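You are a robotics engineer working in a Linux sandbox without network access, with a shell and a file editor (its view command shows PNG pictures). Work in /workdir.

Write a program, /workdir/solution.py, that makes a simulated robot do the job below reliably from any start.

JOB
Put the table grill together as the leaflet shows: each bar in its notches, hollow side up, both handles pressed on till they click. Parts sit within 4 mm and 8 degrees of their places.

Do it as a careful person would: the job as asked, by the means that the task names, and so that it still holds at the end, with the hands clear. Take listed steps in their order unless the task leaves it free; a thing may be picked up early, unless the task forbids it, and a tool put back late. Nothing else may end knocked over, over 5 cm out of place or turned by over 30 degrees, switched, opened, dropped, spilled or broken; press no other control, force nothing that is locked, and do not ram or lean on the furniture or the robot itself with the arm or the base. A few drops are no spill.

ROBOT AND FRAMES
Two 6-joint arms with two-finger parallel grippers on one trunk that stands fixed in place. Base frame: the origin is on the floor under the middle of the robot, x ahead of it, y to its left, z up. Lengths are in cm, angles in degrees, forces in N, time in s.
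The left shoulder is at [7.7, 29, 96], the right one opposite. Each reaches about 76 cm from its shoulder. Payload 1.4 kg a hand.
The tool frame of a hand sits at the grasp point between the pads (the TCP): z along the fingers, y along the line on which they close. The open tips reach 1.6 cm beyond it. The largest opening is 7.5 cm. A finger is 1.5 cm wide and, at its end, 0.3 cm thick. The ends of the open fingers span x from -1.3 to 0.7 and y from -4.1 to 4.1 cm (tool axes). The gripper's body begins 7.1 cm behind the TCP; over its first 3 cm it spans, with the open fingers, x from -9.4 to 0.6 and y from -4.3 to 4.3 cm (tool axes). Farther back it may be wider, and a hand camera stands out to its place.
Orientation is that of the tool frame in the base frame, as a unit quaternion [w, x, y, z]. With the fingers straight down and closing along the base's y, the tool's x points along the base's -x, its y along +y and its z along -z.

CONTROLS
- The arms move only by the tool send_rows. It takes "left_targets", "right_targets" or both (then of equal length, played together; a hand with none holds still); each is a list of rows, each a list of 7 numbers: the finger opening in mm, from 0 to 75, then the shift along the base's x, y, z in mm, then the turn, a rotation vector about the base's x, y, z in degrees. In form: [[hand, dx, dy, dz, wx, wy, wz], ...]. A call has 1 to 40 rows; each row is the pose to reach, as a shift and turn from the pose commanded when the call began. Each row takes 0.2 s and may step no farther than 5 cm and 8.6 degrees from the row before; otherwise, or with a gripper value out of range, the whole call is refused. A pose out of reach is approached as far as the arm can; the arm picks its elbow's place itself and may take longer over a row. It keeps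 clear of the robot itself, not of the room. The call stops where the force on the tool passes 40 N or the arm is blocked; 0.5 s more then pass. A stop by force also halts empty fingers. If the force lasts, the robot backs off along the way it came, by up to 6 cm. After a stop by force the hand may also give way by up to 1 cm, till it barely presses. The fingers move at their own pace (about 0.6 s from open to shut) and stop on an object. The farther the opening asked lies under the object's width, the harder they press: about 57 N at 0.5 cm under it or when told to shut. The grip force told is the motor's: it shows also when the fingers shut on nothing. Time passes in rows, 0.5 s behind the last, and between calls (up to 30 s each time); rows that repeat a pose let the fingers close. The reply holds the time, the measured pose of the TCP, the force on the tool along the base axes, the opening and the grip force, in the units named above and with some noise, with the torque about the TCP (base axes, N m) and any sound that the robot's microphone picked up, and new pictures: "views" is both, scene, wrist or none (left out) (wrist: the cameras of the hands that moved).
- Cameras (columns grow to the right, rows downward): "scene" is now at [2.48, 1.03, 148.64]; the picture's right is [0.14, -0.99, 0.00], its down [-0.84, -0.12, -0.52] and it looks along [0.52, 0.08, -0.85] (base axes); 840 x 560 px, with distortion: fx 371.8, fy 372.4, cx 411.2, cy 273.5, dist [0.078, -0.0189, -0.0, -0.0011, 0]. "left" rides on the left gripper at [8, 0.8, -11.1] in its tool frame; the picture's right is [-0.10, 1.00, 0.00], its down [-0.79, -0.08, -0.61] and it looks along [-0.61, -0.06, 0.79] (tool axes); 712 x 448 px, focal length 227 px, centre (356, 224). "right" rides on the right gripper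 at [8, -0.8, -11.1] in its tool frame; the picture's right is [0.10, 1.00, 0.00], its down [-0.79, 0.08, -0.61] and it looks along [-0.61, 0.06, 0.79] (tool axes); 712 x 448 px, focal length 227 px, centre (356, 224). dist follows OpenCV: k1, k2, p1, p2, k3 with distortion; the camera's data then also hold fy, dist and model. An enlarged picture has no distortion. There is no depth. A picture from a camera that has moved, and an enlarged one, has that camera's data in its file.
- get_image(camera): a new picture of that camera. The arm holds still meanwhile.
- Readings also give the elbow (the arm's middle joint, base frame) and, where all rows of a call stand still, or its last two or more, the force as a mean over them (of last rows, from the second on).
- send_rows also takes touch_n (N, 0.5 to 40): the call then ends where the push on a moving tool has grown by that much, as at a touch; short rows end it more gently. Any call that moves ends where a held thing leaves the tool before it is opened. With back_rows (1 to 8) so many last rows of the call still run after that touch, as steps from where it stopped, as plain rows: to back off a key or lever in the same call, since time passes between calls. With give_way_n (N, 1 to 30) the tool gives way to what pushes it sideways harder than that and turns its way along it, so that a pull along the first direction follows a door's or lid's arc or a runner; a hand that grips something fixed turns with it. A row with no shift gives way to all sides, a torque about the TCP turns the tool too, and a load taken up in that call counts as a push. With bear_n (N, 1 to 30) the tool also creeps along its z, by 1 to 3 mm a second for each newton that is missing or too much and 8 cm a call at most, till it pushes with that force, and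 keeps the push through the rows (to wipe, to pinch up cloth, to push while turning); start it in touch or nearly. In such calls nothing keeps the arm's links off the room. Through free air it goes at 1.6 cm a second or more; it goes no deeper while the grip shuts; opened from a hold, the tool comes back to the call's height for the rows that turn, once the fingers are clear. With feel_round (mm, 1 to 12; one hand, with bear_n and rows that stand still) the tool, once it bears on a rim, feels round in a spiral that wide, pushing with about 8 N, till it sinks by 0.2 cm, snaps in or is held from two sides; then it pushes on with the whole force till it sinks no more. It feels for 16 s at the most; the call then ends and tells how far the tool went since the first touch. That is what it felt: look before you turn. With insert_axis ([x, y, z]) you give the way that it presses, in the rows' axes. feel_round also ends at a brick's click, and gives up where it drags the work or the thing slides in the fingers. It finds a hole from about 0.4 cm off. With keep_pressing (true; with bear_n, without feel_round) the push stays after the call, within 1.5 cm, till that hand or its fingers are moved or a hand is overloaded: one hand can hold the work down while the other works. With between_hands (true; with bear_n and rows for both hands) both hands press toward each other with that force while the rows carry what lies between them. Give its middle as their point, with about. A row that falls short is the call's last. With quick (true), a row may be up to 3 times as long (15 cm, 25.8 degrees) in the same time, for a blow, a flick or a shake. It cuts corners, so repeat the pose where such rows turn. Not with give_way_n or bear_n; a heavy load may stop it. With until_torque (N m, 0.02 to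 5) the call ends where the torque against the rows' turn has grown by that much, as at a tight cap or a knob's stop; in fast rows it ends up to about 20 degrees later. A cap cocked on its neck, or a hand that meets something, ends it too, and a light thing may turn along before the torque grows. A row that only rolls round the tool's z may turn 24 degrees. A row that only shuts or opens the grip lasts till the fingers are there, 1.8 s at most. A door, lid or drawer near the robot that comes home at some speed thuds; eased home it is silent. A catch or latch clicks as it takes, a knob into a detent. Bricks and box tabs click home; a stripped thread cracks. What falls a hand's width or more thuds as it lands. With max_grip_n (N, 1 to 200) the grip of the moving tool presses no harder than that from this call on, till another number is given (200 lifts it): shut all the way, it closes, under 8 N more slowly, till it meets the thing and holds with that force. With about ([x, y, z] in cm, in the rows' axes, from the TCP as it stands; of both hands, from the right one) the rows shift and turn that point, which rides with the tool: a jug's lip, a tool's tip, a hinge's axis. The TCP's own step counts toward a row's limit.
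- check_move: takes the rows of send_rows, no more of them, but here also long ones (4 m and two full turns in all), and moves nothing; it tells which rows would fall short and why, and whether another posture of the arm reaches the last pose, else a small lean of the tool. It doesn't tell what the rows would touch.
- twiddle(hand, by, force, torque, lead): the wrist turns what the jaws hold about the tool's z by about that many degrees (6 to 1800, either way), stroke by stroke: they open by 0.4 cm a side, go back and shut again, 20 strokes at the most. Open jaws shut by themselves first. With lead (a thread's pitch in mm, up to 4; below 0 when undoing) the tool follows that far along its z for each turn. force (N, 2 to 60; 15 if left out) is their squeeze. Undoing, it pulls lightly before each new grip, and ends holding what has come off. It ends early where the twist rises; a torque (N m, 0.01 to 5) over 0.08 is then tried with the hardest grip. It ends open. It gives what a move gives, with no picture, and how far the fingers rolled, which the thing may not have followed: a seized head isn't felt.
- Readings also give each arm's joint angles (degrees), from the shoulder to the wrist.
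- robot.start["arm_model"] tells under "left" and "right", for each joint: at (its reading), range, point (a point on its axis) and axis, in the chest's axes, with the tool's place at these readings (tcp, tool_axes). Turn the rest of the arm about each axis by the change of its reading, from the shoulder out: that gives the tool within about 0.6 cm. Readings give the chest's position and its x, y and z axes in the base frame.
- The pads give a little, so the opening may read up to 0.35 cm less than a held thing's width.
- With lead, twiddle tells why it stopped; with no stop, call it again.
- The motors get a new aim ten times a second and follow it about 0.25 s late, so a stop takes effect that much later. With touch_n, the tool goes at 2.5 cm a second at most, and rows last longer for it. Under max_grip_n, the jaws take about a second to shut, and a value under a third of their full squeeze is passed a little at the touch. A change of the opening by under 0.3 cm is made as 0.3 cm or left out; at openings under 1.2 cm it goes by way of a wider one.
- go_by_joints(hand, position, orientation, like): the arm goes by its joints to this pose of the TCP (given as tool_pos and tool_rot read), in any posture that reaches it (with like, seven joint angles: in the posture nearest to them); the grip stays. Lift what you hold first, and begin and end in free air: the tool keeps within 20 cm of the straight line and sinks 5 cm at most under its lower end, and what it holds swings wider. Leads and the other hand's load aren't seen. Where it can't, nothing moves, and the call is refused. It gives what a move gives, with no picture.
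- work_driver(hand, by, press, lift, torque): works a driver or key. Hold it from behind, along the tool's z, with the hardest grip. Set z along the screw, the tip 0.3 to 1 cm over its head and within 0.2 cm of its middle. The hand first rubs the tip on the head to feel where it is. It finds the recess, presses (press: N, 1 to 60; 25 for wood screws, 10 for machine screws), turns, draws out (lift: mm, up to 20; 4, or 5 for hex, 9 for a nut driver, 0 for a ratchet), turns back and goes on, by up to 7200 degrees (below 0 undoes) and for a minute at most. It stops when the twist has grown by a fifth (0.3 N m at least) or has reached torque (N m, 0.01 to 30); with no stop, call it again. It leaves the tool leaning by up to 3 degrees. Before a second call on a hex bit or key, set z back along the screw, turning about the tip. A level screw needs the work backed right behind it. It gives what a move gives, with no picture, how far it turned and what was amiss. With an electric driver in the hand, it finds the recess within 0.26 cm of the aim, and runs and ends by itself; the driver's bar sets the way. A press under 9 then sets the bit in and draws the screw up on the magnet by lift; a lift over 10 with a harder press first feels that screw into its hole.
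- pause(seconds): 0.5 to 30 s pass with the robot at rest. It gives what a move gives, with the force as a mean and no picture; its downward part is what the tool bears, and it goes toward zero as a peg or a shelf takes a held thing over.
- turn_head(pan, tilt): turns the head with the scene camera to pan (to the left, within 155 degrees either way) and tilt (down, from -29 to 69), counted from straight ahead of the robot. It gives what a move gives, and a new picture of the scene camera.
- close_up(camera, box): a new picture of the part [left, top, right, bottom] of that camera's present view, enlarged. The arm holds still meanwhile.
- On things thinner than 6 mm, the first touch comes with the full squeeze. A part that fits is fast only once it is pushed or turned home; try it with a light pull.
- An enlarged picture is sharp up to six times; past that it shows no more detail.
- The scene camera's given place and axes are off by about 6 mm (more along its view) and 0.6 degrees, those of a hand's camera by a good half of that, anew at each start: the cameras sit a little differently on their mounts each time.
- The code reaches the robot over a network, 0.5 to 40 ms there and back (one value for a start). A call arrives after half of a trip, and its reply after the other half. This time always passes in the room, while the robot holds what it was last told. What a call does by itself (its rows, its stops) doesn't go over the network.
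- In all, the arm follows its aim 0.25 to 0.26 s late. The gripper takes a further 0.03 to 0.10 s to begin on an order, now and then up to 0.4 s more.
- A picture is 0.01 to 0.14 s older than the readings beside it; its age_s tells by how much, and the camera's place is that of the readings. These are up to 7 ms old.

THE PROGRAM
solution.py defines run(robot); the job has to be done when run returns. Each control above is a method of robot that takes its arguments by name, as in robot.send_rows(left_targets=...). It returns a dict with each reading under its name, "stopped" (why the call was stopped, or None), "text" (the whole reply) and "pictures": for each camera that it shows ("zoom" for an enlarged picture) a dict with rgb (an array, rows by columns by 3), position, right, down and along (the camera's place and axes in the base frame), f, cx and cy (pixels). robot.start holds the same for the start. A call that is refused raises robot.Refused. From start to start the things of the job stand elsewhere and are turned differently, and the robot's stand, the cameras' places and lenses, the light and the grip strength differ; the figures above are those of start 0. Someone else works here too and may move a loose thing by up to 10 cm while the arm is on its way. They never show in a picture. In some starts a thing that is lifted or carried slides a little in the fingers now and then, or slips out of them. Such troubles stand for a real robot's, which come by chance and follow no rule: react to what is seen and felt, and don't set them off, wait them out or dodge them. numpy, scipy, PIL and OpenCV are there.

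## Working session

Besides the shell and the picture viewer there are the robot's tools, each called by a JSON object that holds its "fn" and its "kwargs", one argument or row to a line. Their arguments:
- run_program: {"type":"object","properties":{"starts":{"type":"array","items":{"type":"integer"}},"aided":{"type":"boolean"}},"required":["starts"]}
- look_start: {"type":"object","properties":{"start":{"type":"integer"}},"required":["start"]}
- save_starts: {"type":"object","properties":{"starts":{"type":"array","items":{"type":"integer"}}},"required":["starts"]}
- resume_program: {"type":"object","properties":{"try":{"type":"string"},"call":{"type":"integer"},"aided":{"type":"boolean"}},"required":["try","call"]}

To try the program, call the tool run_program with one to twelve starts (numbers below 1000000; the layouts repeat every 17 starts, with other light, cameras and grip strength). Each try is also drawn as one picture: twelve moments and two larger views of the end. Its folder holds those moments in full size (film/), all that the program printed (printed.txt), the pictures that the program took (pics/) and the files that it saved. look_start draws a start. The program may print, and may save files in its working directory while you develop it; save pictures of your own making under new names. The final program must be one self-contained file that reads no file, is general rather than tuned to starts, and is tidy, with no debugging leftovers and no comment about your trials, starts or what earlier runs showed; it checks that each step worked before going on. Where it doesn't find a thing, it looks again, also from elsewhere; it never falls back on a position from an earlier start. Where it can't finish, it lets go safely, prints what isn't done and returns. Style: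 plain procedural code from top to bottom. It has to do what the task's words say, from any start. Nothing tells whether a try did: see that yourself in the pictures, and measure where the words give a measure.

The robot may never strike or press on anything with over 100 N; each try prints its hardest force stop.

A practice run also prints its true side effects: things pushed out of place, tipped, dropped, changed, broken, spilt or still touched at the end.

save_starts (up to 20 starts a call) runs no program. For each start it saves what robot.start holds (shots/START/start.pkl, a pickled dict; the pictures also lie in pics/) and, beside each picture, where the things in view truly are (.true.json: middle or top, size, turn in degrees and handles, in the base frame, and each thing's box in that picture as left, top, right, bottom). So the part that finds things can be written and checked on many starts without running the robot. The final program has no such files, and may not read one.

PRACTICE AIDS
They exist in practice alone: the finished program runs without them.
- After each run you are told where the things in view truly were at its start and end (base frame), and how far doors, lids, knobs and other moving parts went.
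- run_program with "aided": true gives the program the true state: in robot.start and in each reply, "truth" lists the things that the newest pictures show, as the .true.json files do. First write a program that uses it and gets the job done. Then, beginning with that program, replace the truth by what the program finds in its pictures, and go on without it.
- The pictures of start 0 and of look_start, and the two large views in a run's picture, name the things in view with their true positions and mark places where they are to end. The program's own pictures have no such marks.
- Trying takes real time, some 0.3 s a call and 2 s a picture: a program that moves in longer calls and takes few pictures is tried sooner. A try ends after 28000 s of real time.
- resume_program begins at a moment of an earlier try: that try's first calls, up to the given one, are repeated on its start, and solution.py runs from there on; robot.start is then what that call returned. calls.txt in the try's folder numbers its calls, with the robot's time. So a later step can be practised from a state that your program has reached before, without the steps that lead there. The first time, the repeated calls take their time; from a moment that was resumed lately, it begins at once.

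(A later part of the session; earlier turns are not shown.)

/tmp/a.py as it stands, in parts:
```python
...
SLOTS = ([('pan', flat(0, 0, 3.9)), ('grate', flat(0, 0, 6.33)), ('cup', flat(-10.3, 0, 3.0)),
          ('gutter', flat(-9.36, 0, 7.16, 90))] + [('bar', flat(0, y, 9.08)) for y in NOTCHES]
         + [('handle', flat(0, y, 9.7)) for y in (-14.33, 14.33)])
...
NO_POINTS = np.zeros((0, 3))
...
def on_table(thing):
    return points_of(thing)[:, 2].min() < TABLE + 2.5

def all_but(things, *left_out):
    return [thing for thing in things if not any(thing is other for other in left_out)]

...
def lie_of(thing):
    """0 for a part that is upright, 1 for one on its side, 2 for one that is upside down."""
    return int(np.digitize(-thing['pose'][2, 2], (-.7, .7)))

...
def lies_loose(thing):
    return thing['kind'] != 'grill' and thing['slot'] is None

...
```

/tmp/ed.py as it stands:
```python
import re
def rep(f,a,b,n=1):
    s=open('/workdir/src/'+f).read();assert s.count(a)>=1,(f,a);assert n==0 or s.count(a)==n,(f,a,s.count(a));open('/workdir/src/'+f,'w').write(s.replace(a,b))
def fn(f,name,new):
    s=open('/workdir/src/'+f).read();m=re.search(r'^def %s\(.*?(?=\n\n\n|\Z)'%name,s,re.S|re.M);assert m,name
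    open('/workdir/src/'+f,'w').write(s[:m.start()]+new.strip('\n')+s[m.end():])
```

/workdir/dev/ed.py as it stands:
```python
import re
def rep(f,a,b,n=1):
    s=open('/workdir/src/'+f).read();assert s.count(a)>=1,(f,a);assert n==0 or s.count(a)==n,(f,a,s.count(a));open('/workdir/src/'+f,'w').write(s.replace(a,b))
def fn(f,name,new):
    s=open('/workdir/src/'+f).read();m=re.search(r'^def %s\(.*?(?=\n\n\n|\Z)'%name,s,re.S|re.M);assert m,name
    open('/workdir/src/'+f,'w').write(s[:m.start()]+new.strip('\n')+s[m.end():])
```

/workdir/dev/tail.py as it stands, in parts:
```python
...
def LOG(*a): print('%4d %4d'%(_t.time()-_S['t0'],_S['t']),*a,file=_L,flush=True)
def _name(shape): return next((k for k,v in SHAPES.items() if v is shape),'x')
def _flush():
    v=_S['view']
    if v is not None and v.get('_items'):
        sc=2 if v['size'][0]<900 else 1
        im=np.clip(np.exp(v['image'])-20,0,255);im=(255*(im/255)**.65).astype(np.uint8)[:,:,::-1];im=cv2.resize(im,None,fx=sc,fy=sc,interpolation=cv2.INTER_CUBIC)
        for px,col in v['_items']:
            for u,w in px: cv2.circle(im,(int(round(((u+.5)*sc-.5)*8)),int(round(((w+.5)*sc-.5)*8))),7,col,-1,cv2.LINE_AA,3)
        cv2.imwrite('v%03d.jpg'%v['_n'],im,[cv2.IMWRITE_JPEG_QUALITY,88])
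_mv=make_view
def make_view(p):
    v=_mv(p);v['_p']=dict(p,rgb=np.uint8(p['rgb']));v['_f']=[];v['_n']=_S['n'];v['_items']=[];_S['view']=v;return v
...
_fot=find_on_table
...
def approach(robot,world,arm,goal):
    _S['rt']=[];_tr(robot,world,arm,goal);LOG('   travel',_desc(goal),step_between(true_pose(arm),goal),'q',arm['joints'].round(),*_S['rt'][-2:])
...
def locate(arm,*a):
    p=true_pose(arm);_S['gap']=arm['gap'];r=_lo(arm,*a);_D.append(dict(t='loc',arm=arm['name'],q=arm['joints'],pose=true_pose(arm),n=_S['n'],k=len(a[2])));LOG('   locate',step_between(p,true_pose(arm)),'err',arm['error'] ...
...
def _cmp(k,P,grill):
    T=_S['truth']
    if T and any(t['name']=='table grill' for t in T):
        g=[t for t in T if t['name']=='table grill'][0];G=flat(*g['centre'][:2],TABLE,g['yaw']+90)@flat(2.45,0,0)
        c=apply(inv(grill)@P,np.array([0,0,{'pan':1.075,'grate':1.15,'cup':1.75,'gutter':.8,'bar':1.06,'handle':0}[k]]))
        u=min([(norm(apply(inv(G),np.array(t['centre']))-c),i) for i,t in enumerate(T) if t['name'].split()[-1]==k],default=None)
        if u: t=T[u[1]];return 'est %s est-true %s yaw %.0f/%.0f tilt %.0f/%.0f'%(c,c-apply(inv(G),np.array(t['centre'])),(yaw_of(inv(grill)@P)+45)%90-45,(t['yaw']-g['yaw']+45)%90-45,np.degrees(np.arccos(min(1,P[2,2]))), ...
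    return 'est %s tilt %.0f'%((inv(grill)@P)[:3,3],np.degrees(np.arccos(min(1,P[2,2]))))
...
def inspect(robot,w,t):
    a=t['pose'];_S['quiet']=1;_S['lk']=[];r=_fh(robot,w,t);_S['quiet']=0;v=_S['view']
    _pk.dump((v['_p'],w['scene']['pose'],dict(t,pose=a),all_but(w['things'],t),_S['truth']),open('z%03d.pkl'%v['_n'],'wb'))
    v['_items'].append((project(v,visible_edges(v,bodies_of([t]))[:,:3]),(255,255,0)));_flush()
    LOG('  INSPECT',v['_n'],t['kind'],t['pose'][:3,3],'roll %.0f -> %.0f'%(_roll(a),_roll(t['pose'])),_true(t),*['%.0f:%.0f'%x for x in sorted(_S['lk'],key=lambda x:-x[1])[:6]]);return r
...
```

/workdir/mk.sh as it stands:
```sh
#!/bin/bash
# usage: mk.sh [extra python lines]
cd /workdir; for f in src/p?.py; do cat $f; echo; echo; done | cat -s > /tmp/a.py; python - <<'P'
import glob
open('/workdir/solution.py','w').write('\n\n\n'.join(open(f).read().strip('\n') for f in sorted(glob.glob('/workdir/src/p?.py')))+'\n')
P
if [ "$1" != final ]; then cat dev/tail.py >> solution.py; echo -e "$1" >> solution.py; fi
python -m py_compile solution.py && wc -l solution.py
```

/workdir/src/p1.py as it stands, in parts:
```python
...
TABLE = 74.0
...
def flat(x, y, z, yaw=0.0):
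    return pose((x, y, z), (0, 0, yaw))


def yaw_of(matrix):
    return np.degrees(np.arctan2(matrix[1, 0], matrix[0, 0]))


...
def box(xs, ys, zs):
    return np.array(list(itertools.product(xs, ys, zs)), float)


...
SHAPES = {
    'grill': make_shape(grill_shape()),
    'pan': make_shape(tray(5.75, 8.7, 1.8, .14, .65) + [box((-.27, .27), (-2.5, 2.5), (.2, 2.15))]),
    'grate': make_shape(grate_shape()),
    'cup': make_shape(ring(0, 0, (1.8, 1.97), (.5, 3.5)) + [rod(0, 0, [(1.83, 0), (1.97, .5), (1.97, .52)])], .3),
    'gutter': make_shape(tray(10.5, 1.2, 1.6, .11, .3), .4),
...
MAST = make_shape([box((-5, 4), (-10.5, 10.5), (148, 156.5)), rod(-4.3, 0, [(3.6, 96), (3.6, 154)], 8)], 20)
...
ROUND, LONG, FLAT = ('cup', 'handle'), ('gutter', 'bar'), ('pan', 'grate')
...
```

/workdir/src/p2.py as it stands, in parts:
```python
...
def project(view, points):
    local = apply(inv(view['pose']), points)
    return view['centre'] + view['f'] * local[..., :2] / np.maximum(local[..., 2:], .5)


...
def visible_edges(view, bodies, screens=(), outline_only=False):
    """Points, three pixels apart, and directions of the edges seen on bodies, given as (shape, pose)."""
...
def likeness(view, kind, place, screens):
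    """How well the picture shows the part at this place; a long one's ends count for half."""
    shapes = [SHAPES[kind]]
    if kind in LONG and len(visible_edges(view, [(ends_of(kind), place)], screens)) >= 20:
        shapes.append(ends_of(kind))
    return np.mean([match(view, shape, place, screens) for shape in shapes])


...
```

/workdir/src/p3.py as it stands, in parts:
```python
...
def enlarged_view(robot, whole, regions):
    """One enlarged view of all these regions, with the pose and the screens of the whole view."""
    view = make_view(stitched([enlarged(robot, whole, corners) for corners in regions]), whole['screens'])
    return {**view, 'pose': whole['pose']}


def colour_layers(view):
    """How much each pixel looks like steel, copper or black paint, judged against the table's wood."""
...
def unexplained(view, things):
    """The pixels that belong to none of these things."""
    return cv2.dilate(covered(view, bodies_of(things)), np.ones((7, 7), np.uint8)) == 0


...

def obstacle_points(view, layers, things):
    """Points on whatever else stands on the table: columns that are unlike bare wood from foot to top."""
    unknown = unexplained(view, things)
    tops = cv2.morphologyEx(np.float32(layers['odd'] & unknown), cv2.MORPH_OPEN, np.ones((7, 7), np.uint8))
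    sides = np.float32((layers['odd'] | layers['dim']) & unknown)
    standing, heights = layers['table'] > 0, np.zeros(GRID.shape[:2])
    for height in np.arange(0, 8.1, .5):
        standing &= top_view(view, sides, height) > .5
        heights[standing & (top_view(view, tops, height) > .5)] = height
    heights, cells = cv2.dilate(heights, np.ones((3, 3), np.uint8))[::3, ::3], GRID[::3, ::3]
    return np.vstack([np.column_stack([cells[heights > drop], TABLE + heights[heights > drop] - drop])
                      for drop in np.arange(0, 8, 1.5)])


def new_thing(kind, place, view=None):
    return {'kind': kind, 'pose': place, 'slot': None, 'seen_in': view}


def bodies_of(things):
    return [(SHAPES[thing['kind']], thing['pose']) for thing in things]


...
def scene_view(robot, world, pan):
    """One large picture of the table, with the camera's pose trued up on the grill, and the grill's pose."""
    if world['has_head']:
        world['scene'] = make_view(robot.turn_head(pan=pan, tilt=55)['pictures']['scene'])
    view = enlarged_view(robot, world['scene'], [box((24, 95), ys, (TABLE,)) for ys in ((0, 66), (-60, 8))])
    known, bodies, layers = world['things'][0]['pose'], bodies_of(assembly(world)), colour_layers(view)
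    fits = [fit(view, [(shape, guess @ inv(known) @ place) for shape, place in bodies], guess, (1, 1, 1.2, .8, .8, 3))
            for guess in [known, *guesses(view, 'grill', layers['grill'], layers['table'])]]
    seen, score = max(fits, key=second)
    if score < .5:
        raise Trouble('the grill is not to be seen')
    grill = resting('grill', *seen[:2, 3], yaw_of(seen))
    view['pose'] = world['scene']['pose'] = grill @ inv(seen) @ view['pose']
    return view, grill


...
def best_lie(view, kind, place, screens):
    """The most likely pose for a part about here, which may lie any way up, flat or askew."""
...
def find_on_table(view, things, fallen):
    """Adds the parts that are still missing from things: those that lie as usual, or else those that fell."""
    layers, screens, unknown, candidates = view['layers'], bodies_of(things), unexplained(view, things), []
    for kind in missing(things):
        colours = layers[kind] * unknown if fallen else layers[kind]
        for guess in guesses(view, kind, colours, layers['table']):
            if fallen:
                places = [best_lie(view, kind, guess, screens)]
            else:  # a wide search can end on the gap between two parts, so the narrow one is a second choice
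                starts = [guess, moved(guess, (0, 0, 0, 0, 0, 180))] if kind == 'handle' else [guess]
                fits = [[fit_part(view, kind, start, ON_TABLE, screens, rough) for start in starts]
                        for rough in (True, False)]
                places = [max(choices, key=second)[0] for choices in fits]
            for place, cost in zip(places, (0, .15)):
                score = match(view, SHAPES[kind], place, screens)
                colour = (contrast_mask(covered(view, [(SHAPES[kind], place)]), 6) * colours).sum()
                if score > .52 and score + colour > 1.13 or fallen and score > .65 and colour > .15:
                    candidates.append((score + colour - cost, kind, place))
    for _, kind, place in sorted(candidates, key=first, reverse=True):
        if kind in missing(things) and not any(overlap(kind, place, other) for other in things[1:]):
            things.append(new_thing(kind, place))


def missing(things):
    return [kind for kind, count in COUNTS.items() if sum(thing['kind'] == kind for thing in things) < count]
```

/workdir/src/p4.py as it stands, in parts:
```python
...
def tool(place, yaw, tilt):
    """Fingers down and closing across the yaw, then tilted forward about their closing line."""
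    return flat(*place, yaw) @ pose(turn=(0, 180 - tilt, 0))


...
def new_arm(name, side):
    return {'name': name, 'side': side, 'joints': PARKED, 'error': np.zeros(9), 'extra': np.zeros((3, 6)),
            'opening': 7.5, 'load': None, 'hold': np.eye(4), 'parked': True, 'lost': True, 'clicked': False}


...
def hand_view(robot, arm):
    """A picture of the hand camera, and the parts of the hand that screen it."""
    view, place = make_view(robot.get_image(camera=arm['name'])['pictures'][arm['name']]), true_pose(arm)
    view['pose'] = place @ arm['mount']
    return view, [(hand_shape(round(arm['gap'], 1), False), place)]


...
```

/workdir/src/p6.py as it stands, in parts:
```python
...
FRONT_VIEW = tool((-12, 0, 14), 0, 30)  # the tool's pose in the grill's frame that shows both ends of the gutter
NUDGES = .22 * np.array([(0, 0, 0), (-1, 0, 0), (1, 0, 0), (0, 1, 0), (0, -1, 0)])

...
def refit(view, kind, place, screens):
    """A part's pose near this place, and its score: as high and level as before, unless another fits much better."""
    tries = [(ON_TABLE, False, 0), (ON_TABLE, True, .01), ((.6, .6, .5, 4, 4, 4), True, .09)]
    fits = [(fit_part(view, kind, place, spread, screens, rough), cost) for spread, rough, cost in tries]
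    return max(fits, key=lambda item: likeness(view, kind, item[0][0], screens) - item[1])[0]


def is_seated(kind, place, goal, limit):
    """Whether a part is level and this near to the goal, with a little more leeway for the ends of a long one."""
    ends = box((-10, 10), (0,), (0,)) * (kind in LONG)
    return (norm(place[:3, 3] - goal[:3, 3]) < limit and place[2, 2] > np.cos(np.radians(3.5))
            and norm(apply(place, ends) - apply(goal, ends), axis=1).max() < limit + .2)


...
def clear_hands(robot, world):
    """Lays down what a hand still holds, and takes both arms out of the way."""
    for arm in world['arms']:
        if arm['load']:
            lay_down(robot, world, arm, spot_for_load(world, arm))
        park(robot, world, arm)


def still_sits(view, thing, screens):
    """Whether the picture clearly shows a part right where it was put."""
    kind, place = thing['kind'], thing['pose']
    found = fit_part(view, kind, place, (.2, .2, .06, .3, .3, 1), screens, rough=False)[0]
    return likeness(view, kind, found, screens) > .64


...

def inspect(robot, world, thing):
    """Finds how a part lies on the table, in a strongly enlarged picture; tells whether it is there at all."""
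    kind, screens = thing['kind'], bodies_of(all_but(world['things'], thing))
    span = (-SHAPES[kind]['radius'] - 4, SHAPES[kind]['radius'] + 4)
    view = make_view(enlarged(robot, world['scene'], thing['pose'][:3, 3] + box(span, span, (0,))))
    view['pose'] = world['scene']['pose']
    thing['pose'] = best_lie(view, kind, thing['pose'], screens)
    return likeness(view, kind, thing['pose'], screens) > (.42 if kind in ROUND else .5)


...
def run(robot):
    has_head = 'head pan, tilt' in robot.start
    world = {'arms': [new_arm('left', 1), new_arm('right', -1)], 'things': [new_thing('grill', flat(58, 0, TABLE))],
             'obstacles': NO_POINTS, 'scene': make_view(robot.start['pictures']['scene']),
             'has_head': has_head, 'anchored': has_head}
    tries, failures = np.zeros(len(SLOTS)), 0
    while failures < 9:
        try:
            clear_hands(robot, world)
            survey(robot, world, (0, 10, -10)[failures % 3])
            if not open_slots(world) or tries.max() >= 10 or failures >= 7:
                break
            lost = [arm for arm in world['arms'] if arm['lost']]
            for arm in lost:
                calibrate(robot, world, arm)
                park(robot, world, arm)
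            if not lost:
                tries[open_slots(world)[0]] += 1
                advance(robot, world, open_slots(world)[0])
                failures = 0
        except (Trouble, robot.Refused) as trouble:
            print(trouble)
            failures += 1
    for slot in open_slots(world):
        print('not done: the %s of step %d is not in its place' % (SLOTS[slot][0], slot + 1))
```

```bash
cd /workdir; cat src/p4.py; cat dev/tail.py; cat dev/x_surv.py
```

```text
# ---------------------------------------------------------------- the arms

UPPER, FORE, WRIST, HAND, OFFSET, BEND = 26.4, 25.22, 7.38, 16.65, 4.4, 13.76
LOW = np.array([-148, -88, 24, -88, 2, -118.])  # the elbow stays bent, as a straight arm can get stuck
HIGH = np.array([173, 118, 175, 88, 178, 118.])
BODY_FRONT = 15.3  # low down, the hand has to stay ahead of this x
SHUT = .03  # fingers that are closer than this hold nothing
PARKED = np.array([-65, 10, 85, 70, 90, 0.])  # out of the view of a camera on the head
STOWED = np.array([-130, 22, 80, 60, 90, 0.])  # and of one that is fixed behind the robot
STIFFNESS = np.array([80, 80, 80, 10, 10, 10.])  # in N m per radian
PLAY = np.array([.18, .1, .04, .05, .05, .05])  # how far a link can be to either side of its motor
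FRICTION = np.array([.6, .4, .85, .85, .72, .7])  # how far a moving link trails its command
LOAD_FRICTION = np.array([0, 3.5, .5, .4, .65, 0])  # how that grows with the joint's give under load
SCATTER = np.array([.08, .15, .25, .2, .12, .12])  # how much it differs from move to move
TOLERANCE = np.array([.05, .05, .2, .9, .9, .45])
MISREADING = np.array([.7, 1.2, 1.2, 2, 2, 2.5, .8, .8, .6])  # likely error of each joint and of the arm's place


def tool(place, yaw, tilt):
    """Fingers down and closing across the yaw, then tilted forward about their closing line."""
    return flat(*place, yaw) @ pose(turn=(0, 180 - tilt, 0))


def forward(side, joints):
    pitch = joints[1] + joints[2] + joints[3]
    links = np.radians([joints[1], joints[1] + joints[2] - BEND, pitch])
    lengths = (UPPER, FORE, WRIST)
    return (flat(6, 30 * side, 96, -side * joints[0])
            @ pose((2 + np.sin(links) @ lengths, 0, np.cos(links) @ lengths), (0, pitch, 0))
            @ pose(turn=(side * (90 - joints[4]), 0, 0)) @ pose(turn=(0, 0, -side * joints[5]))
            @ pose((OFFSET, 0, HAND)))


def inverse(side, poses):
    """Joint angles for an array of tool poses, and the reach that is to spare."""
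    x, y, z, place = np.moveaxis(poses[..., :3, :], -1, 0)
    wrist = place - HAND * z - OFFSET * x - (6, 30 * side, 96)
    bearing = np.arctan2(wrist[..., 1], wrist[..., 0])
    ahead = np.stack([np.cos(bearing), np.sin(bearing), 0 * bearing], -1)
    pitch = np.arctan2((z * ahead).sum(-1), z[..., 2]) % (2 * np.pi)
    out = (wrist * ahead).sum(-1) - 2 - WRIST * np.sin(pitch)
    up = wrist[..., 2] - WRIST * np.cos(pitch)
    elbow = np.arccos(np.clip((out ** 2 + up ** 2 - UPPER ** 2 - FORE ** 2) / (2 * UPPER * FORE), -1, .975))
    shoulder = np.arctan2(out, up) - np.arctan2(FORE * np.sin(elbow), UPPER + FORE * np.cos(elbow))
    axis = np.cos(pitch)[..., None] * ahead - np.sin(pitch)[..., None] * (0, 0, 1)
    joints = [-side * bearing, shoulder, elbow, pitch - shoulder - elbow,
              side * np.arcsin(np.clip(np.cross(ahead, z)[..., 2], -1, 1)),
              side * np.arctan2((axis * y).sum(-1), (axis * x).sum(-1))]
    return np.degrees(np.stack(joints, -1)) + (0, 0, BEND, -BEND, 90, 0), UPPER + FORE - np.hypot(out, up)


def true_pose(arm, joints=None):
    """Where the tool really is at these motor angles, as far as the hand camera has shown."""
    joints = arm['joints'] if joints is None else joints
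    return moved(forward(arm['side'], joints + arm['error'][:6]), arm['error'][6:])


def joints_for(arm, poses):
    poses = np.array(poses)
    poses[..., :3, 3] -= arm['error'][6:]
    joints, spare = inverse(arm['side'], poses)
    return joints - arm['error'][:6], spare


def within_limits(joints):
    return np.clip(joints, LOW + 2.5, HIGH - 2.5)


def jacobian(arm, joints, hold=np.eye(4)):
    """How the tool, or a frame that it holds, moves for a degree of each joint."""
    here = true_pose(arm, joints) @ hold
    return np.column_stack([step_between(here, true_pose(arm, joints + .01 * unit) @ hold) / .01 for unit in np.eye(6)])


def give(arm, joints, force):
    """How far each joint yields to a force at the held part, or at the tool."""
    return np.degrees(np.degrees(force @ jacobian(arm, joints, arm['hold'])[:3] / 100) / STIFFNESS)


def new_arm(name, side):
    return {'name': name, 'side': side, 'joints': PARKED, 'error': np.zeros(9), 'extra': np.zeros((3, 6)),
            'opening': 7.5, 'load': None, 'hold': np.eye(4), 'parked': True, 'lost': True, 'clicked': False}


def take_readings(arm, reply):
    name = arm['name']
    motors = np.delete(reply[name + '_joint angles'], 2)
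    miss = reply[name + '_tool_pos'] - forward(arm['side'], motors)[:3, 3]
    arm['motors'] = motors + np.linalg.pinv(jacobian(arm, motors)[:3], .05) @ miss
    arm['joints'] = np.clip(arm['joints'], arm['motors'] - PLAY, arm['motors'] + PLAY)
    arm['gap'] = reply[name + '_opening']


def rows_between(side, start, end):
    """Joint commands that lead from start to end in steps which a row can take."""
    step = step_between(forward(side, start), forward(side, end))
    if norm(step[:3]) < 4.8 and norm(step[3:]) < 6.3:
        return [end]
    return rows_between(side, start, (start + end) / 2) + rows_between(side, (start + end) / 2, end)


def send(robot, arm, commands):
    """Sends joint commands as rows, and notices stops, clicks and a lost load."""
    name, side, commands = arm['name'], arm['side'], np.clip(commands, LOW + .7, HIGH - .7)
    rows = [row for pair in zip([arm['command'], *commands], commands) for row in rows_between(side, *pair)]
    arm['parked'] = False
    while rows:
        batch, rows, origin = rows[:20], rows[20:], forward(side, arm['command'])
        steps = [step_between(origin, forward(side, row)) * (10, 10, 10, 1, 1, 1) for row in batch]
        targets = [[10. * arm['opening'], *step.tolist()] for step in steps]
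        reply = robot.send_rows(views='none', **{name + '_targets': targets})
        take_readings(arm, reply)
        arm['command'] = arm['motors'] if reply['stopped'] else batch[-1]
        arm['clicked'] |= 'snap' in reply['text'] or 'click' in reply['text']
        if arm['load'] and ('left the tool' in reply['text'] or arm['gap'] < max(arm['grasp']['width'] - .7, SHUT)):
            raise Trouble('the %s slipped out of the fingers' % let_go(arm)['kind'])
        if reply['stopped']:
            raise Trouble('the %s arm %s' % (name, reply['stopped']))


def go_by_joints(robot, arm, joints):
    """Moves straight to these joint angles, which also fixes the commanded pose anew."""
    place = forward(arm['side'], joints)
    x, y, z, w = Rotation.from_matrix(place[:3, :3]).as_quat().tolist()
    take_readings(arm, robot.go_by_joints(hand=arm['name'], position=place[:3, 3].tolist(), orientation=[w, x, y, z],
                                          like=np.insert(joints, 2, 0).tolist()))
    arm['command'] = joints


def let_go(arm):
    """Notes that the hand no longer holds its part, and gives that part."""
    thing = arm['load']
    arm.update(load=None, hold=np.eye(4))
    return thing


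def weight_of(arm):
    return WEIGHTS[arm['load']['kind']] if arm['load'] else 0


def command_for(arm, joints, heading=np.zeros(6, int)):
    """The command that bears the load at these angles, and overcomes the friction along the heading."""
    soft = give(arm, joints, (0, 0, -1))
    lead = heading * (FRICTION + LOAD_FRICTION * abs(soft)) + arm['extra'][heading, range(6)]
    return joints - (weight_of(arm) + .3) * soft + lead


def resting_command(arm, joints, heading):
    """The command to rest with. Friction bears part of a heavy load, as a long lead would count as a block."""
    neutral, sinking = command_for(arm, joints), command_for(arm, joints, np.array([0, 1, 1, 1, 0, 0]))
    return neutral + .5 * (weight_of(arm) > 3) * (sinking - neutral) + 2.5 * PLAY * heading


def drive(robot, arm, path, free=True):
    """Follows joint angles and then rests; a move through free air teaches how far to lead each joint."""
    path = within_limits([arm['joints'], *path])
    commands, heading = [], np.zeros(6, int)
    for index, joints in enumerate(path):
        change = path[min(index + 2, len(path) - 1)] - joints
        heading = np.where(abs(change) > .01, np.sign(change), heading).astype(int)
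        commands.append(command_for(arm, joints, heading))
    send(robot, arm, commands + [commands[-1]] + [resting_command(arm, path[-1], heading)] * free)
    arm['joints'] = np.clip(path[max(len(path) - 4, 0)], arm['motors'] - PLAY, arm['motors'] + PLAY)
    if free and abs(path[-1] - arm['joints']).max() > 6:
        go_by_joints(robot, arm, command_for(arm, within_limits(joints_for(arm, true_pose(arm))[0])))
        raise Trouble('the %s arm fell short' % arm['name'])
    if free:
        short = np.clip(path[-1] - arm['joints'], -.8, .8) * abs(heading)
        arm['extra'][heading, range(6)] = np.clip(arm['extra'][heading, range(6)] + .5 * short, -1.2, 1.2)


def push_down(robot, arm, force):
    """Leads the joints just so far that the hand pushes straight down with this force, then eases off."""
    idle, newton = command_for(arm, arm['joints']), give(arm, arm['joints'], (0, 0, -1))
    forces = np.linspace(0, weight_of(arm) + force, int(force / 3) + 4)[1:]
    forces = [*forces, forces[-1], forces[-1], *np.maximum(forces[::-2], weight_of(arm)), weight_of(arm)]
    send(robot, arm, [idle + push * newton for push in forces])


def eased(count):
    return (1 - np.cos(np.pi * np.arange(1, count + 1) / count)) / 2


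def line(arm, start, end):
    """Joint angles along a straight line between two tool poses."""
    step = step_between(start, end)
    count = int(max(norm(step[:3]) / 2.8, norm(step[3:]) / 4)) + 2
    return within_limits(joints_for(arm, [moved(start, share * step) for share in (0, *eased(count))])[0])


def sweep(start, end):
    """Joint angles that change evenly from start to end."""
    count = int(abs((end - start) / (3, 3.5, 4, 4, 4, 4)).max()) + 2
    return start + eased(count)[:, None] * (end - start)


def carried(arm, joints=None):
    """The pose of the held part, or of the tool if it is empty."""
    return true_pose(arm, joints) @ arm['hold']


def tolerance(arm):
    return TOLERANCE * (1, 1, 1, 1, 1, 20 if arm['load'] and arm['load']['kind'] in ROUND else 1)


def misfit(arm, goal, joints=None):
    return norm(step_between(carried(arm, joints), goal) / tolerance(arm))


def fine_step(arm, goal):
    """Joint angles for a nearby goal. On the last bit, only joints that gain more than they scatter take part."""
    slopes = jacobian(arm, arm['joints'], arm['hold']) / tolerance(arm)[:, None]
    miss = step_between(carried(arm), goal) / tolerance(arm)
    sizes, choices = norm(slopes, axis=0), []
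    scatter = SCATTER * sizes * (1 if norm(goal[:3, 3] - carried(arm)[:3, 3]) < .8 else .4)
    for used in map(np.array, list(itertools.product((0, 1), repeat=6))[1:]):
        gain = np.linalg.solve((slopes * used).T @ (slopes * used) + np.diag((.025 * sizes) ** 2), (slopes * used).T)
        choices.append((miss @ (miss - slopes @ gain @ miss) + used @ scatter ** 2, gain))
    gain = min(choices, key=first)[1]
    joints = arm['joints'] + gain @ miss
    return joints + gain @ (step_between(carried(arm, joints), goal) / tolerance(arm))


def glide(robot, arm, joints, free=True):
    """One short and slow move."""
    count = int(norm(carried(arm, joints)[:3, 3] - carried(arm)[:3, 3]) / .8) + 1
    drive(robot, arm, arm['joints'] + eased(count)[:, None] * (joints - arm['joints']), free)


def settle(robot, arm, goal, limit=3.0, rounds=4):
    """Corrects the held part, or the empty tool, towards the goal; tells whether there is no more to gain."""
    for _ in range(rounds):
        joints = fine_step(arm, goal)
        if misfit(arm, goal) ** 2 - misfit(arm, goal, joints) ** 2 < limit ** 2:
            return True
        glide(robot, arm, joints)
    return False


def on_arc(arm, gate, height):
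    """The pose about this high over the gate from which the shoulder alone lowers the load through it."""
    slope = jacobian(arm, arm['joints'], arm['hold'])[:, 1]
    return moved(gate, slope / slope[2] * np.clip(carried(arm)[2, 3] - gate[2, 3], height - .1, height + .3))


def sink(robot, arm, level):
    """Lowers the load to this level with the shoulder alone, whose scatter is then along the way."""
    slope = jacobian(arm, arm['joints'], arm['hold'])[2, 1]
    glide(robot, arm, arm['joints'] + np.eye(6)[1] * (level - carried(arm)[2, 3]) / slope, free=False)


def set_fingers(robot, arm, opening):
    arm['opening'] = opening
    send(robot, arm, [command_for(arm, arm['joints'])] * 3)


@functools.lru_cache
def hand_shape(opening, with_camera=True):
    """Fingers, body and camera in the tool frame, with a margin round all but the fingers."""
    camera = [apply(pose((8.05, 0, -11.06), (0, -37.7, 0)), box((-1.6, 1.6), (-2.5, 2.5), (-3.4, -.2))),
              box((0, 8), (-2, 2), (-15.5, -12.5))]
    return make_shape(finger_shapes(opening) + [box((-9.7, .9), (-4.6, 4.6), (-20, -6.8))] + camera * with_camera, 2)


def hand_view(robot, arm):
    """A picture of the hand camera, and the parts of the hand that screen it."""
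    view, place = make_view(robot.get_image(camera=arm['name'])['pictures'][arm['name']]), true_pose(arm)
    view['pose'] = place @ arm['mount']
    return view, [(hand_shape(round(arm['gap'], 1), False), place)]


def locate(arm, view, screens, things):
    """Matches the known things to a hand picture, and so learns how the arm misreads its pose."""
    if len(visible_edges(view, bodies_of(things), screens)) < 100:
        return screens
    slopes = np.hstack([jacobian(arm, arm['joints']), np.eye(6)[:, :3]])
    doubt = arm['doubt'] + np.diag((.25 * MISREADING) ** 2)
    spread = np.sqrt(np.diag(slopes @ doubt @ slopes.T))
    camera = view['pose']
    frame, score = fit(view, bodies_of(things), camera, spread, screens)
    if score < .45:
        arm['lost'] = True
        raise Trouble('the %s hand camera does not show what it should' % arm['name'])
    view['pose'] = camera @ inv(frame) @ camera
    gain = doubt @ slopes.T @ inv(slopes @ doubt @ slopes.T + 1e-6 * np.eye(6))
    for _ in range(3):
        arm['error'] = arm['error'] + gain @ step_between(true_pose(arm), view['pose'] @ inv(arm['mount']))
    arm['doubt'] = doubt - gain @ slopes @ doubt
    return [(shape, view['pose'] @ inv(camera) @ place) for shape, place in screens]
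# ---- practice only
import time as _t, pickle as _pk
_L=open('log.txt','w');_S={'n':0,'view':None,'t0':_t.time(),'t':0,'truth':None}
np.set_printoptions(precision=2,suppress=True,linewidth=200)
def LOG(*a): print('%4d %4d'%(_t.time()-_S['t0'],_S['t']),*a,file=_L,flush=True)
def _name(shape): return next((k for k,v in SHAPES.items() if v is shape),'x')
def _flush():
    v=_S['view']
    if v is not None and v.get('_items'):
        sc=2 if v['size'][0]<900 else 1
        im=np.clip(np.exp(v['image'])-20,0,255);im=(255*(im/255)**.65).astype(np.uint8)[:,:,::-1];im=cv2.resize(im,None,fx=sc,fy=sc,interpolation=cv2.INTER_CUBIC)
        for px,col in v['_items']:
            for u,w in px: cv2.circle(im,(int(round(((u+.5)*sc-.5)*8)),int(round(((w+.5)*sc-.5)*8))),7,col,-1,cv2.LINE_AA,3)
        cv2.imwrite('v%03d.jpg'%v['_n'],im,[cv2.IMWRITE_JPEG_QUALITY,88])
_mv=make_view
def make_view(p):
    v=_mv(p);v['_p']=dict(p,rgb=np.uint8(p['rgb']));v['_f']=[];v['_n']=_S['n'];v['_items']=[];_S['view']=v;return v
_fit=fit
def fit(view,bodies,frame,spread,screens=(),rough=True,outline_only=False):
    f,s=_fit(view,bodies,frame,spread,screens,rough,outline_only)
    if not np.any(spread): pass
    elif not _S.get('quiet'):
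        _S['view']=view;view['_f'].append(dict(cam=view['pose'],bodies=[(_name(a),b) for a,b in bodies],frame=frame,spread=spread,screens=[(_name(a),b) for a,b in screens],out=f,score=s,gap=_S.get('gap')));_pk.dump((view['_p'],view['_f'],_S['truth']),open('f%03d.pkl'%view['_n'],'wb'))
        ch=f@inv(frame);e=visible_edges(view,[(a,ch@b) for a,b in bodies],screens,outline_only)
        LOG('  v%03d fit'%view['_n'],_name(bodies[0][0]),len(bodies),'%.2f'%s,len(e),step_between(frame,f))
        if s>.3: view['_items'].append((project(view,e[:,:3]),(0,0,255) if _name(bodies[0][0])=='grill' else (0,255,0)));_S['view']=view;_flush()
    return f,s
_fot=find_on_table
def find_on_table(view,layers,things,fallen):
    _S['quiet']=1;n=len(things);m=missing(things)
    if not fallen and _S.get('keep'): _pk.dump((view['_p'],view['pose'],things,_S['truth']),open('s%03d.pkl'%view['_n'],'wb'))
    _fot(view,layers,things,fallen);_S['quiet']=0
    if not m: return
    view['_items']+=[(project(view,visible_edges(view,bodies_of([t]))[:,:3]),(255,255,0)) for t in things[n:]];_S['view']=view;_flush()
    LOG('FALLEN' if fallen else 'table',' '.join('%s(%.0f,%.0f,%.0f%s)'%(t['kind'][:3],*t['pose'][:2,3],yaw_of(t['pose']),' r%.0f'%_roll(t['pose']) if abs(_roll(t['pose']))>5 else '') for t in things[:1]+things[n:]),'MISSING' if missing(things) else '',*missing(things))
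def _desc(T):
    y,l,p=Rotation.from_matrix(T[:3,:3]).as_euler('ZXY',degrees=True);return '(%.1f %.1f %.1f y%d t%d l%d)'%(*T[:3,3],round(y),round(180-p%360),round(l))
_pm=plan_move
def plan_move(world,thing,goal,*a):
    L=_pm(world,thing,goal,*a)
    LOG('PLAN',thing['kind'],'%.1f'%L['cost'],*((L['arm']['name'],_desc(L['take']),_desc(L['leave']),'stopover'*int(L['stopover'])) if np.isfinite(L['cost']) else ()));return L
_gl=glide
def glide(robot,arm,joints,*a,**k):
    goal=carried(arm,joints);b=step_between(carried(arm),goal);q=arm['joints'];_gl(robot,arm,joints,*a,**k);LOG('    glide',b[:3],'left',step_between(carried(arm),goal)[:3],'want',joints-q,'short',joints-arm['joints'])
_tr=approach
def approach(robot,world,arm,goal):
    _S['rt']=[];_tr(robot,world,arm,goal);LOG('   travel',_desc(goal),step_between(true_pose(arm),goal),'q',arm['joints'].round(),*_S['rt'][-2:])
_rt=route
def route(arm,goal,level,points):
    r=_rt(arm,goal,level,points);_S['rt'].append('L%.1f:%.1f'%(level-TABLE,r[0]));return r
_sf=set_fingers
def set_fingers(robot,arm,o):
    _sf(robot,arm,o);LOG('  fingers',o,arm['gap'],_S['last'][arm['name']+'_grasp_force'])
_lo=locate
def locate(arm,*a):
    p=true_pose(arm);_S['gap']=arm['gap'];r=_lo(arm,*a);_D.append(dict(t='loc',arm=arm['name'],q=arm['joints'],pose=true_pose(arm),n=_S['n'],k=len(a[2])));LOG('   locate',step_between(p,true_pose(arm)),'err',arm['error']);return r
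_D=[]
_dr=drive
def drive(robot,arm,path,free=True):
    q,c,x=arm['joints'],arm['command'],arm['extra'].copy();_dr(robot,arm,path,free)
    _D.append(dict(t='drv',arm=arm['name'],q0=q,c0=c,path=np.array(path),x=x,hold=arm['hold'],m=arm['motors'],q=arm['joints'],free=free,load=arm['load'] and arm['load']['kind'],n=_S['n'],F=_S['last'][arm['name']+'_ft_force']))
def _cmp(k,P,grill):
    T=_S['truth']
    if T and any(t['name']=='table grill' for t in T):
        g=[t for t in T if t['name']=='table grill'][0];G=flat(*g['centre'][:2],TABLE,g['yaw']+90)@flat(2.45,0,0)
        c=apply(inv(grill)@P,np.array([0,0,{'pan':1.075,'grate':1.15,'cup':1.75,'gutter':.8,'bar':1.06,'handle':0}[k]]))
        u=min([(norm(apply(inv(G),np.array(t['centre']))-c),i) for i,t in enumerate(T) if t['name'].split()[-1]==k],default=None)
        if u: t=T[u[1]];return 'est %s est-true %s yaw %.0f/%.0f tilt %.0f/%.0f'%(c,c-apply(inv(G),np.array(t['centre'])),(yaw_of(inv(grill)@P)+45)%90-45,(t['yaw']-g['yaw']+45)%90-45,np.degrees(np.arccos(min(1,P[2,2]))),t['tilt'])
    return 'est %s tilt %.0f'%((inv(grill)@P)[:3,3],np.degrees(np.arccos(min(1,P[2,2]))))
_ll=look_at_load
def look_at_load(robot,arm,lm,*a):
    h=arm['hold'];_ll(robot,arm,lm,*a);LOG('  LOAD',_S['n'],_cmp(arm['load']['kind'],carried(arm),lm[0]['pose']),'slid %.1f %.0f'%(norm(step_between(h,arm['hold'])[:3]),norm(step_between(h,arm['hold'])[3:])))
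_sw=sits_well
def sits_well(robot,world,arm,thing,goal):
    lm=assembly(world);r=_sw(robot,world,arm,thing,goal);LOG('  SITS',r,_S['n'],thing['kind'],_cmp(thing['kind'],thing['pose'],lm[0]['pose']),'%.2f %.2f %.2f'%tuple(f['score'] for f in _S['view']['_f'][-3:]));return r
_pd=push_down
def push_down(robot,arm,f):
    a=carried(arm)[:3,3];_pd(robot,arm,f);LOG('  PUSH',f,a,carried(arm)[:3,3]-a,'clicked'*arm['clicked'])
_pa=plan_access
def plan_access(w,t):
    y=_pa(w,t);LOG('ACCESS',*(('%.1f'%y['cost'],[_desc(x) for x in y['path'][::max(1,len(y['path'])-1)]],[(b['kind'],b['pose'][:2,3]) for b in y['blockers']]) if y else ()));return y
def _roll(P): return np.degrees(np.arctan2(P[2,1],P[2,2]))
def _true(t):
    T=[u for u in _S['truth'] or [] if u['name'].split()[-1]==t['kind']];u=min(T,key=lambda u:norm(u['centre']-t['pose'][:3,3]),default=None)
    return u and (u['centre'],u['tilt'])
_fh=inspect
def inspect(robot,w,t):
    a=t['pose'];_S['quiet']=1;_S['lk']=[];r=_fh(robot,w,t);_S['quiet']=0;v=_S['view']
    _pk.dump((v['_p'],w['scene']['pose'],dict(t,pose=a),all_but(w['things'],t),_S['truth']),open('z%03d.pkl'%v['_n'],'wb'))
    v['_items'].append((project(v,visible_edges(v,bodies_of([t]))[:,:3]),(255,255,0)));_flush()
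    LOG('  INSPECT',v['_n'],t['kind'],t['pose'][:3,3],'roll %.0f -> %.0f'%(_roll(a),_roll(t['pose'])),_true(t),*['%.0f:%.0f'%x for x in sorted(_S['lk'],key=lambda x:-x[1])[:6]]);return r
_lk=evidence
def evidence(view,kind,place,screens):
    r=_lk(view,kind,place,screens);_S.setdefault('lk',[]).append((_roll(place),r));return r
_lg=let_go
def let_go(arm):
    c=carried(arm);t=_lg(arm);LOG('  LETGO',t['kind'],c[:3,3]);return t
_wo=way_out
def way_out(w,a):
    r=_wo(w,a)
    if r: LOG('  WAYOUT',step_between(true_pose(a),r[-1])[:3])
    return r
_lw=lower
def lower(robot,arm,goal,nudge,lm):
    r=_lw(robot,arm,goal,nudge,lm);LOG('  LOWER',r,arm['load']['kind'],nudge[:2],step_between(goal,carried(arm)));return r
_print=print
def print(*a,**k):
    _print(*a,**k)
    if 'file' not in k: LOG('PRINT',*a)
class _R:
    def __init__(s,r): s.r=r;s.start=r.start;s.Refused=r.Refused
    def __getattr__(s,n):
        f=getattr(s.r,n)
        def g(*a,**k):
            r=f(*a,**k);_S['n']+=1;_S['t']=r.get('t',_S['t']);_S['last']=r
            if 'truth' in r and n in('get_image','turn_head'): _S['truth']=r['truth']
            x=[l for l in r['text'].split('\n') if any(w in l for w in('sound','click','thud','heard','out of reach'))]
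            if x or r.get('stopped'): LOG('  ##',_S['n'],r.get('stopped'),*x)
            if _S.get('verbose') and n=='send_rows':
                h='left' if 'left_targets' in k else 'right';LOG('    ',_S['n'],r[h+'_tool_pos'],r[h+'_ft_force'],r[h+'_joint angles'],r[h+'_opening'])
            return r
        return g
_adv=advance
def advance(robot,world,slot):
    LOG('=== slot',slot,SLOTS[slot][0],'call',_S['n']);_pk.dump(world|{'scene':{k:v for k,v in world['scene'].items() if k in('pose','f','centre','size')}},open('w%03d.pkl'%_S['n'],'wb'));return _adv(robot,world,slot)
_run=run
def run(robot):
    try: _run(_R(robot))
    finally: _pk.dump(_D,open('D.pkl','wb'))
    LOG('END')
_S['keep']=1
def advance(robot,world,slot):
    for t in world['things'][1:]:
        ok=inspect(robot,world,t);LOG('CHECK',t['kind'],ok,lie_of(t),_cmp(t['kind'],t['pose'],world['things'][0]['pose']))
    LOG('GRILL',world['things'][0]['pose'][:2,3],yaw_of(world['things'][0]['pose']),'obst',len(world['obstacles']))
    raise SystemExit
_run2=run
def run(robot):
    try: _run2(robot)
    except SystemExit: pass
```

```bash
cd /workdir; python - <<'P'
exec(open('/workdir/dev/ed.py').read())
rep('p3.py','''def obstacle_points(view, layers, things):
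    """Points on whatever else stands on the table: columns that are unlike bare wood from foot to top."""
    unknown = unexplained(view, things)
''','''def obstacle_points(view, things):
    """Points on whatever else stands on the table: columns that are unlike bare wood from foot to top."""
    layers, unknown = view['layers'], unexplained(view, things)
''')
rep('p3.py','''    view['pose'] = world['scene']['pose'] = grill @ inv(seen) @ view['pose']
    return view, grill''','''    view['pose'] = world['scene']['pose'] = grill @ inv(seen) @ view['pose']
    view['layers'] = colour_layers(view)
    return view, grill''')
rep('p3.py',"things.append(new_thing(kind, place))","things.append(new_thing(kind, place, view))")
fn('p6.py','survey','''def check_grill(view, world, grill):
    """The grill and the parts on top of it; those that no longer sit in their slots count as loose."""
    shift = grill @ inv(world['things'][0]['pose'])
    things = [thing for thing in world['things'] if thing['kind'] == 'grill' or not on_table(thing)]
    for thing in things:
        thing['pose'] = shift @ thing['pose']
    for thing in things[1:]:
        screens = bodies_of(all_but(things, thing))
        if lies_loose(thing) or not (thing['kind'] in FLAT or still_sits(view, thing, screens)):
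            place, score = refit(view, thing['kind'], thing['pose'], screens)
            if score < .5:
                things = all_but(things, thing)
            elif lies_loose(thing) or not is_seated(thing['kind'], place, grill @ SLOTS[thing['slot']][1], .55):
                thing.update(pose=place, slot=None)
    return things


def lookout_view(robot, world, arm, x, tilt):
    """A view of the hand camera over its own side of the table."""
    approach(robot, world, arm, tool((x, 32 * arm['side'], TABLE + 20), 0, tilt))
    view, screens = hand_view(robot, arm)
    view['screens'] = locate(arm, view, screens, world['things'])
    view.update(layers=colour_layers(view), by_hand=True)
    return view


def survey(robot, world, pan, with_hands):
    """Finds everything anew. The hand cameras can look for what is hidden from the scene camera."""
    view, grill = scene_view(robot, world, pan)
    things = world['things'] = check_grill(view, world, grill)
    views = [view]
    find_on_table(view, things, fallen=False)
    for arm, lookout in itertools.product(world['arms'], LOOKOUTS):
        if with_hands and missing(things) and not arm['lost']:
            views.append(lookout_view(robot, world, arm, *lookout))
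            find_on_table(views[-1], things, fallen=False)
    for each in views:
        find_on_table(each, things, fallen=True)
    world.update(obstacles=obstacle_points(view, things),
                 table=cv2.erode(view['layers']['table'], np.ones((21, 21), np.uint8)))
    if len(views) > 1:
        clear_hands(robot, world)
''')
fn('p6.py','inspect','''def inspect(robot, world, thing):
    """Finds how a part lies on the table, in the closest picture there is; tells whether it is there at all."""
    kind, screens, view = thing['kind'], bodies_of(all_but(world['things'], thing)), thing['seen_in']
    if 'by_hand' not in view:
        span = (-SHAPES[kind]['radius'] - 4, SHAPES[kind]['radius'] + 4)
        view = enlarged_view(robot, world['scene'], [thing['pose'][:3, 3] + box(span, span, (0,))])
    thing['pose'] = best_lie(view, kind, thing['pose'], screens)
    return likeness(view, kind, thing['pose'], screens) > (.42 if kind in ROUND else .5)
''')
rep('p6.py','''NUDGES = ''','''LOOKOUTS = ((52, 10), (32, 0))  # x and tilt of a hand that looks over its side of the table
NUDGES = ''')
rep('p6.py','''    world = {'arms': [new_arm('left', 1), new_arm('right', -1)], 'things': [new_thing('grill', flat(58, 0, TABLE))],
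             'obstacles': NO_POINTS, 'scene': make_view(robot.start['pictures']['scene']),
             'has_head': has_head, 'anchored': has_head}''','''    scene = make_view(robot.start['pictures']['scene'], [] if has_head else [(MAST, np.eye(4))])
    world = {'arms': [new_arm('left', 1), new_arm('right', -1)], 'things': [new_thing('grill', flat(58, 0, TABLE))],
             'obstacles': NO_POINTS, 'scene': scene, 'has_head': has_head, 'anchored': has_head}''')
rep('p6.py',"survey(robot, world, (0, 10, -10)[failures % 3])","survey(robot, world, (0, 10, -10)[failures % 3], with_hands=failures >= 2 or not has_head)")
P
python - <<'P'
s=open('/workdir/dev/tail.py').read()
s=s.replace("def make_view(p):\n    v=_mv(p);","def make_view(p,*a):\n    v=_mv(p,*a);")
s=s.replace("def find_on_table(view,layers,things,fallen):","def _clean(ts): return [dict(t,seen_in=None) for t in ts]\ndef find_on_table(view,things,fallen):")
s=s.replace("_pk.dump((view['_p'],view['pose'],things,_S['truth'])","_pk.dump((view['_p'],view['pose'],_clean(things),_S['truth'],[(_name(a),b) for a,b in view['screens']])")
s=s.replace("_fot(view,layers,things,fallen)","_fot(view,things,fallen)")
s=s.replace("LOG('FALLEN' if fallen else 'table',","LOG('FALLEN' if fallen else 'table','HAND%d'%view['_n'] if 'by_hand' in view else '',")
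s=s.replace("_S['quiet']=0;v=_S['view']\n","_S['quiet']=0;v=t['seen_in'] if 'by_hand' in t['seen_in'] else _S['view'];_S['view']=v\n")
s=s.replace("_pk.dump((v['_p'],w['scene']['pose'],dict(t,pose=a),all_but(w['things'],t),_S['truth'])","_pk.dump((v['_p'],v['pose'] if 'by_hand' in v else w['scene']['pose'],dict(t,pose=a,seen_in=None),_clean(all_but(w['things'],t)),_S['truth'])")
s=s.replace("    v['_items'].append((project(v,visible_edges(v,bodies_of([t]))[:,:3]),(255,255,0)));_flush()","    if 'by_hand' not in v: v['pose']=w['scene']['pose']\n    v['_items'].append((project(v,visible_edges(v,bodies_of([t]))[:,:3]),(255,255,0)));_flush()")
s=s.replace("_pk.dump(world|{'scene':","_pk.dump(world|{'things':_clean(world['things']),'scene':")
open('/workdir/dev/tail.py','w').write(s)
P
cat dev/base.py; ls shots | tr '\n' ' '; ls shots/1063 shots/1063/pics; grep -n "def stitched" -A3 src/p3.py | head; grep -n "new_thing\|seen_in" src/*.py
```

```text
import pickle,glob,sys,numpy as np
exec(''.join(open(f).read()+'\n' for f in sorted(glob.glob('/workdir/src/p?.py'))))
np.set_printoptions(precision=2,suppress=True,linewidth=200)
def shp(items,gap): return [(SHAPES[n] if n!='x' else hand_shape(round(gap,1),False),p) for n,p in items]
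def frames(pat):
    for f in sorted(glob.glob('/workdir/runs/%s/f[0-9]*.pkl'%pat)):
        p,F,T=pickle.load(open(f,'rb'));yield f[14:-4],p,F,T
def sub(kind,keep):
    s=SHAPES[kind];return {**s,**{k:s[k][keep] for k in ('points','along','normal','normal2','smooth')}}
0 1 10 100 1000 1001 1002 1003 1004 1005 1006 1007 1008 1009 1010 1011 1012 1013 1014 1015 1016 1017 1018 1019 1020 1021 1022 1023 1024 1025 1026 1027 1028 1029 1030 1031 1032 1033 1034 1035 1036 1037 1038 1039 1040 1041 1042 1043 1044 1045 1046 1047 1048 1049 1050 1051 1052 1053 1054 1055 1056 1057 1058 1059 1060 1061 1062 1063 1064 1065 1066 1067 1068 1069 1070 1071 1072 1073 1074 1075 1076 1077 1078 1079 1080 1081 1082 1083 1084 1085 1086 1087 1088 1089 1090 1091 1092 1093 1094 1095 1096 1097 1098 1099 11 117 12 13 134 14 15 151 16 168 185 2 202 219 236 253 270 287 3 304 321 338 355 372 389 4 406 423 5 6 7 8 83 9 shots/1063:
pics
start.pkl

shots/1063/pics:
000_left.json
000_left.png
000_left.true.json
000_right.json
000_right.png
000_right.true.json
000_scene.json
000_scene.png
000_scene.true.json
28:def stitched(tiles):
29-    """Joins enlarged pictures that were taken from one place."""
30-    f = max(tile['f'] for tile in tiles)
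31-    corners = np.array([(np.array([u, v]) - (tile['cx'], tile['cy'])) * f / tile['f']
src/p3.py:130:def new_thing(kind, place, view=None):
src/p3.py:131:    return {'kind': kind, 'pose': place, 'slot': None, 'seen_in': view}
src/p3.py:199:            things.append(new_thing(kind, place, view))
src/p6.py:339:    kind, screens, view = thing['kind'], bodies_of(all_but(world['things'], thing)), thing['seen_in']
src/p6.py:394:    world = {'arms': [new_arm('left', 1), new_arm('right', -1)], 'things': [new_thing('grill', flat(58, 0, TABLE))],
```

```bash
cd /workdir; cat > dev/x_hand.py <<'P'
_S['keep']=1
_f2=find_on_table
def find_on_table(view,things,fallen):
    if _S.get('cal',0)>=2 and 'by_hand' not in view: return
    _f2(view,things,fallen)
_c2=calibrate
def calibrate(*a):
    _c2(*a);_S['cal']=_S.get('cal',0)+1
_s2=survey
def survey(robot,world,pan,with_hands):
    _s2(robot,world,pan,True)
def advance(robot,world,slot):
    robot.get_image(camera='scene')
    for t in world['things'][1:]:
        ok=inspect(robot,world,t);LOG('CHECK',t['kind'],ok,lie_of(t),_cmp(t['kind'],t['pose'],world['things'][0]['pose']))
    LOG('GRILL',world['things'][0]['pose'][:2,3],yaw_of(world['things'][0]['pose']),'obst',len(world['obstacles']),missing(world['things']))
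    raise SystemExit
_run2=run
def run(robot):
    try: _run2(robot)
    except SystemExit: pass
P
./mk.sh "$(cat dev/x_hand.py)"
```

```text
1750 solution.py
```

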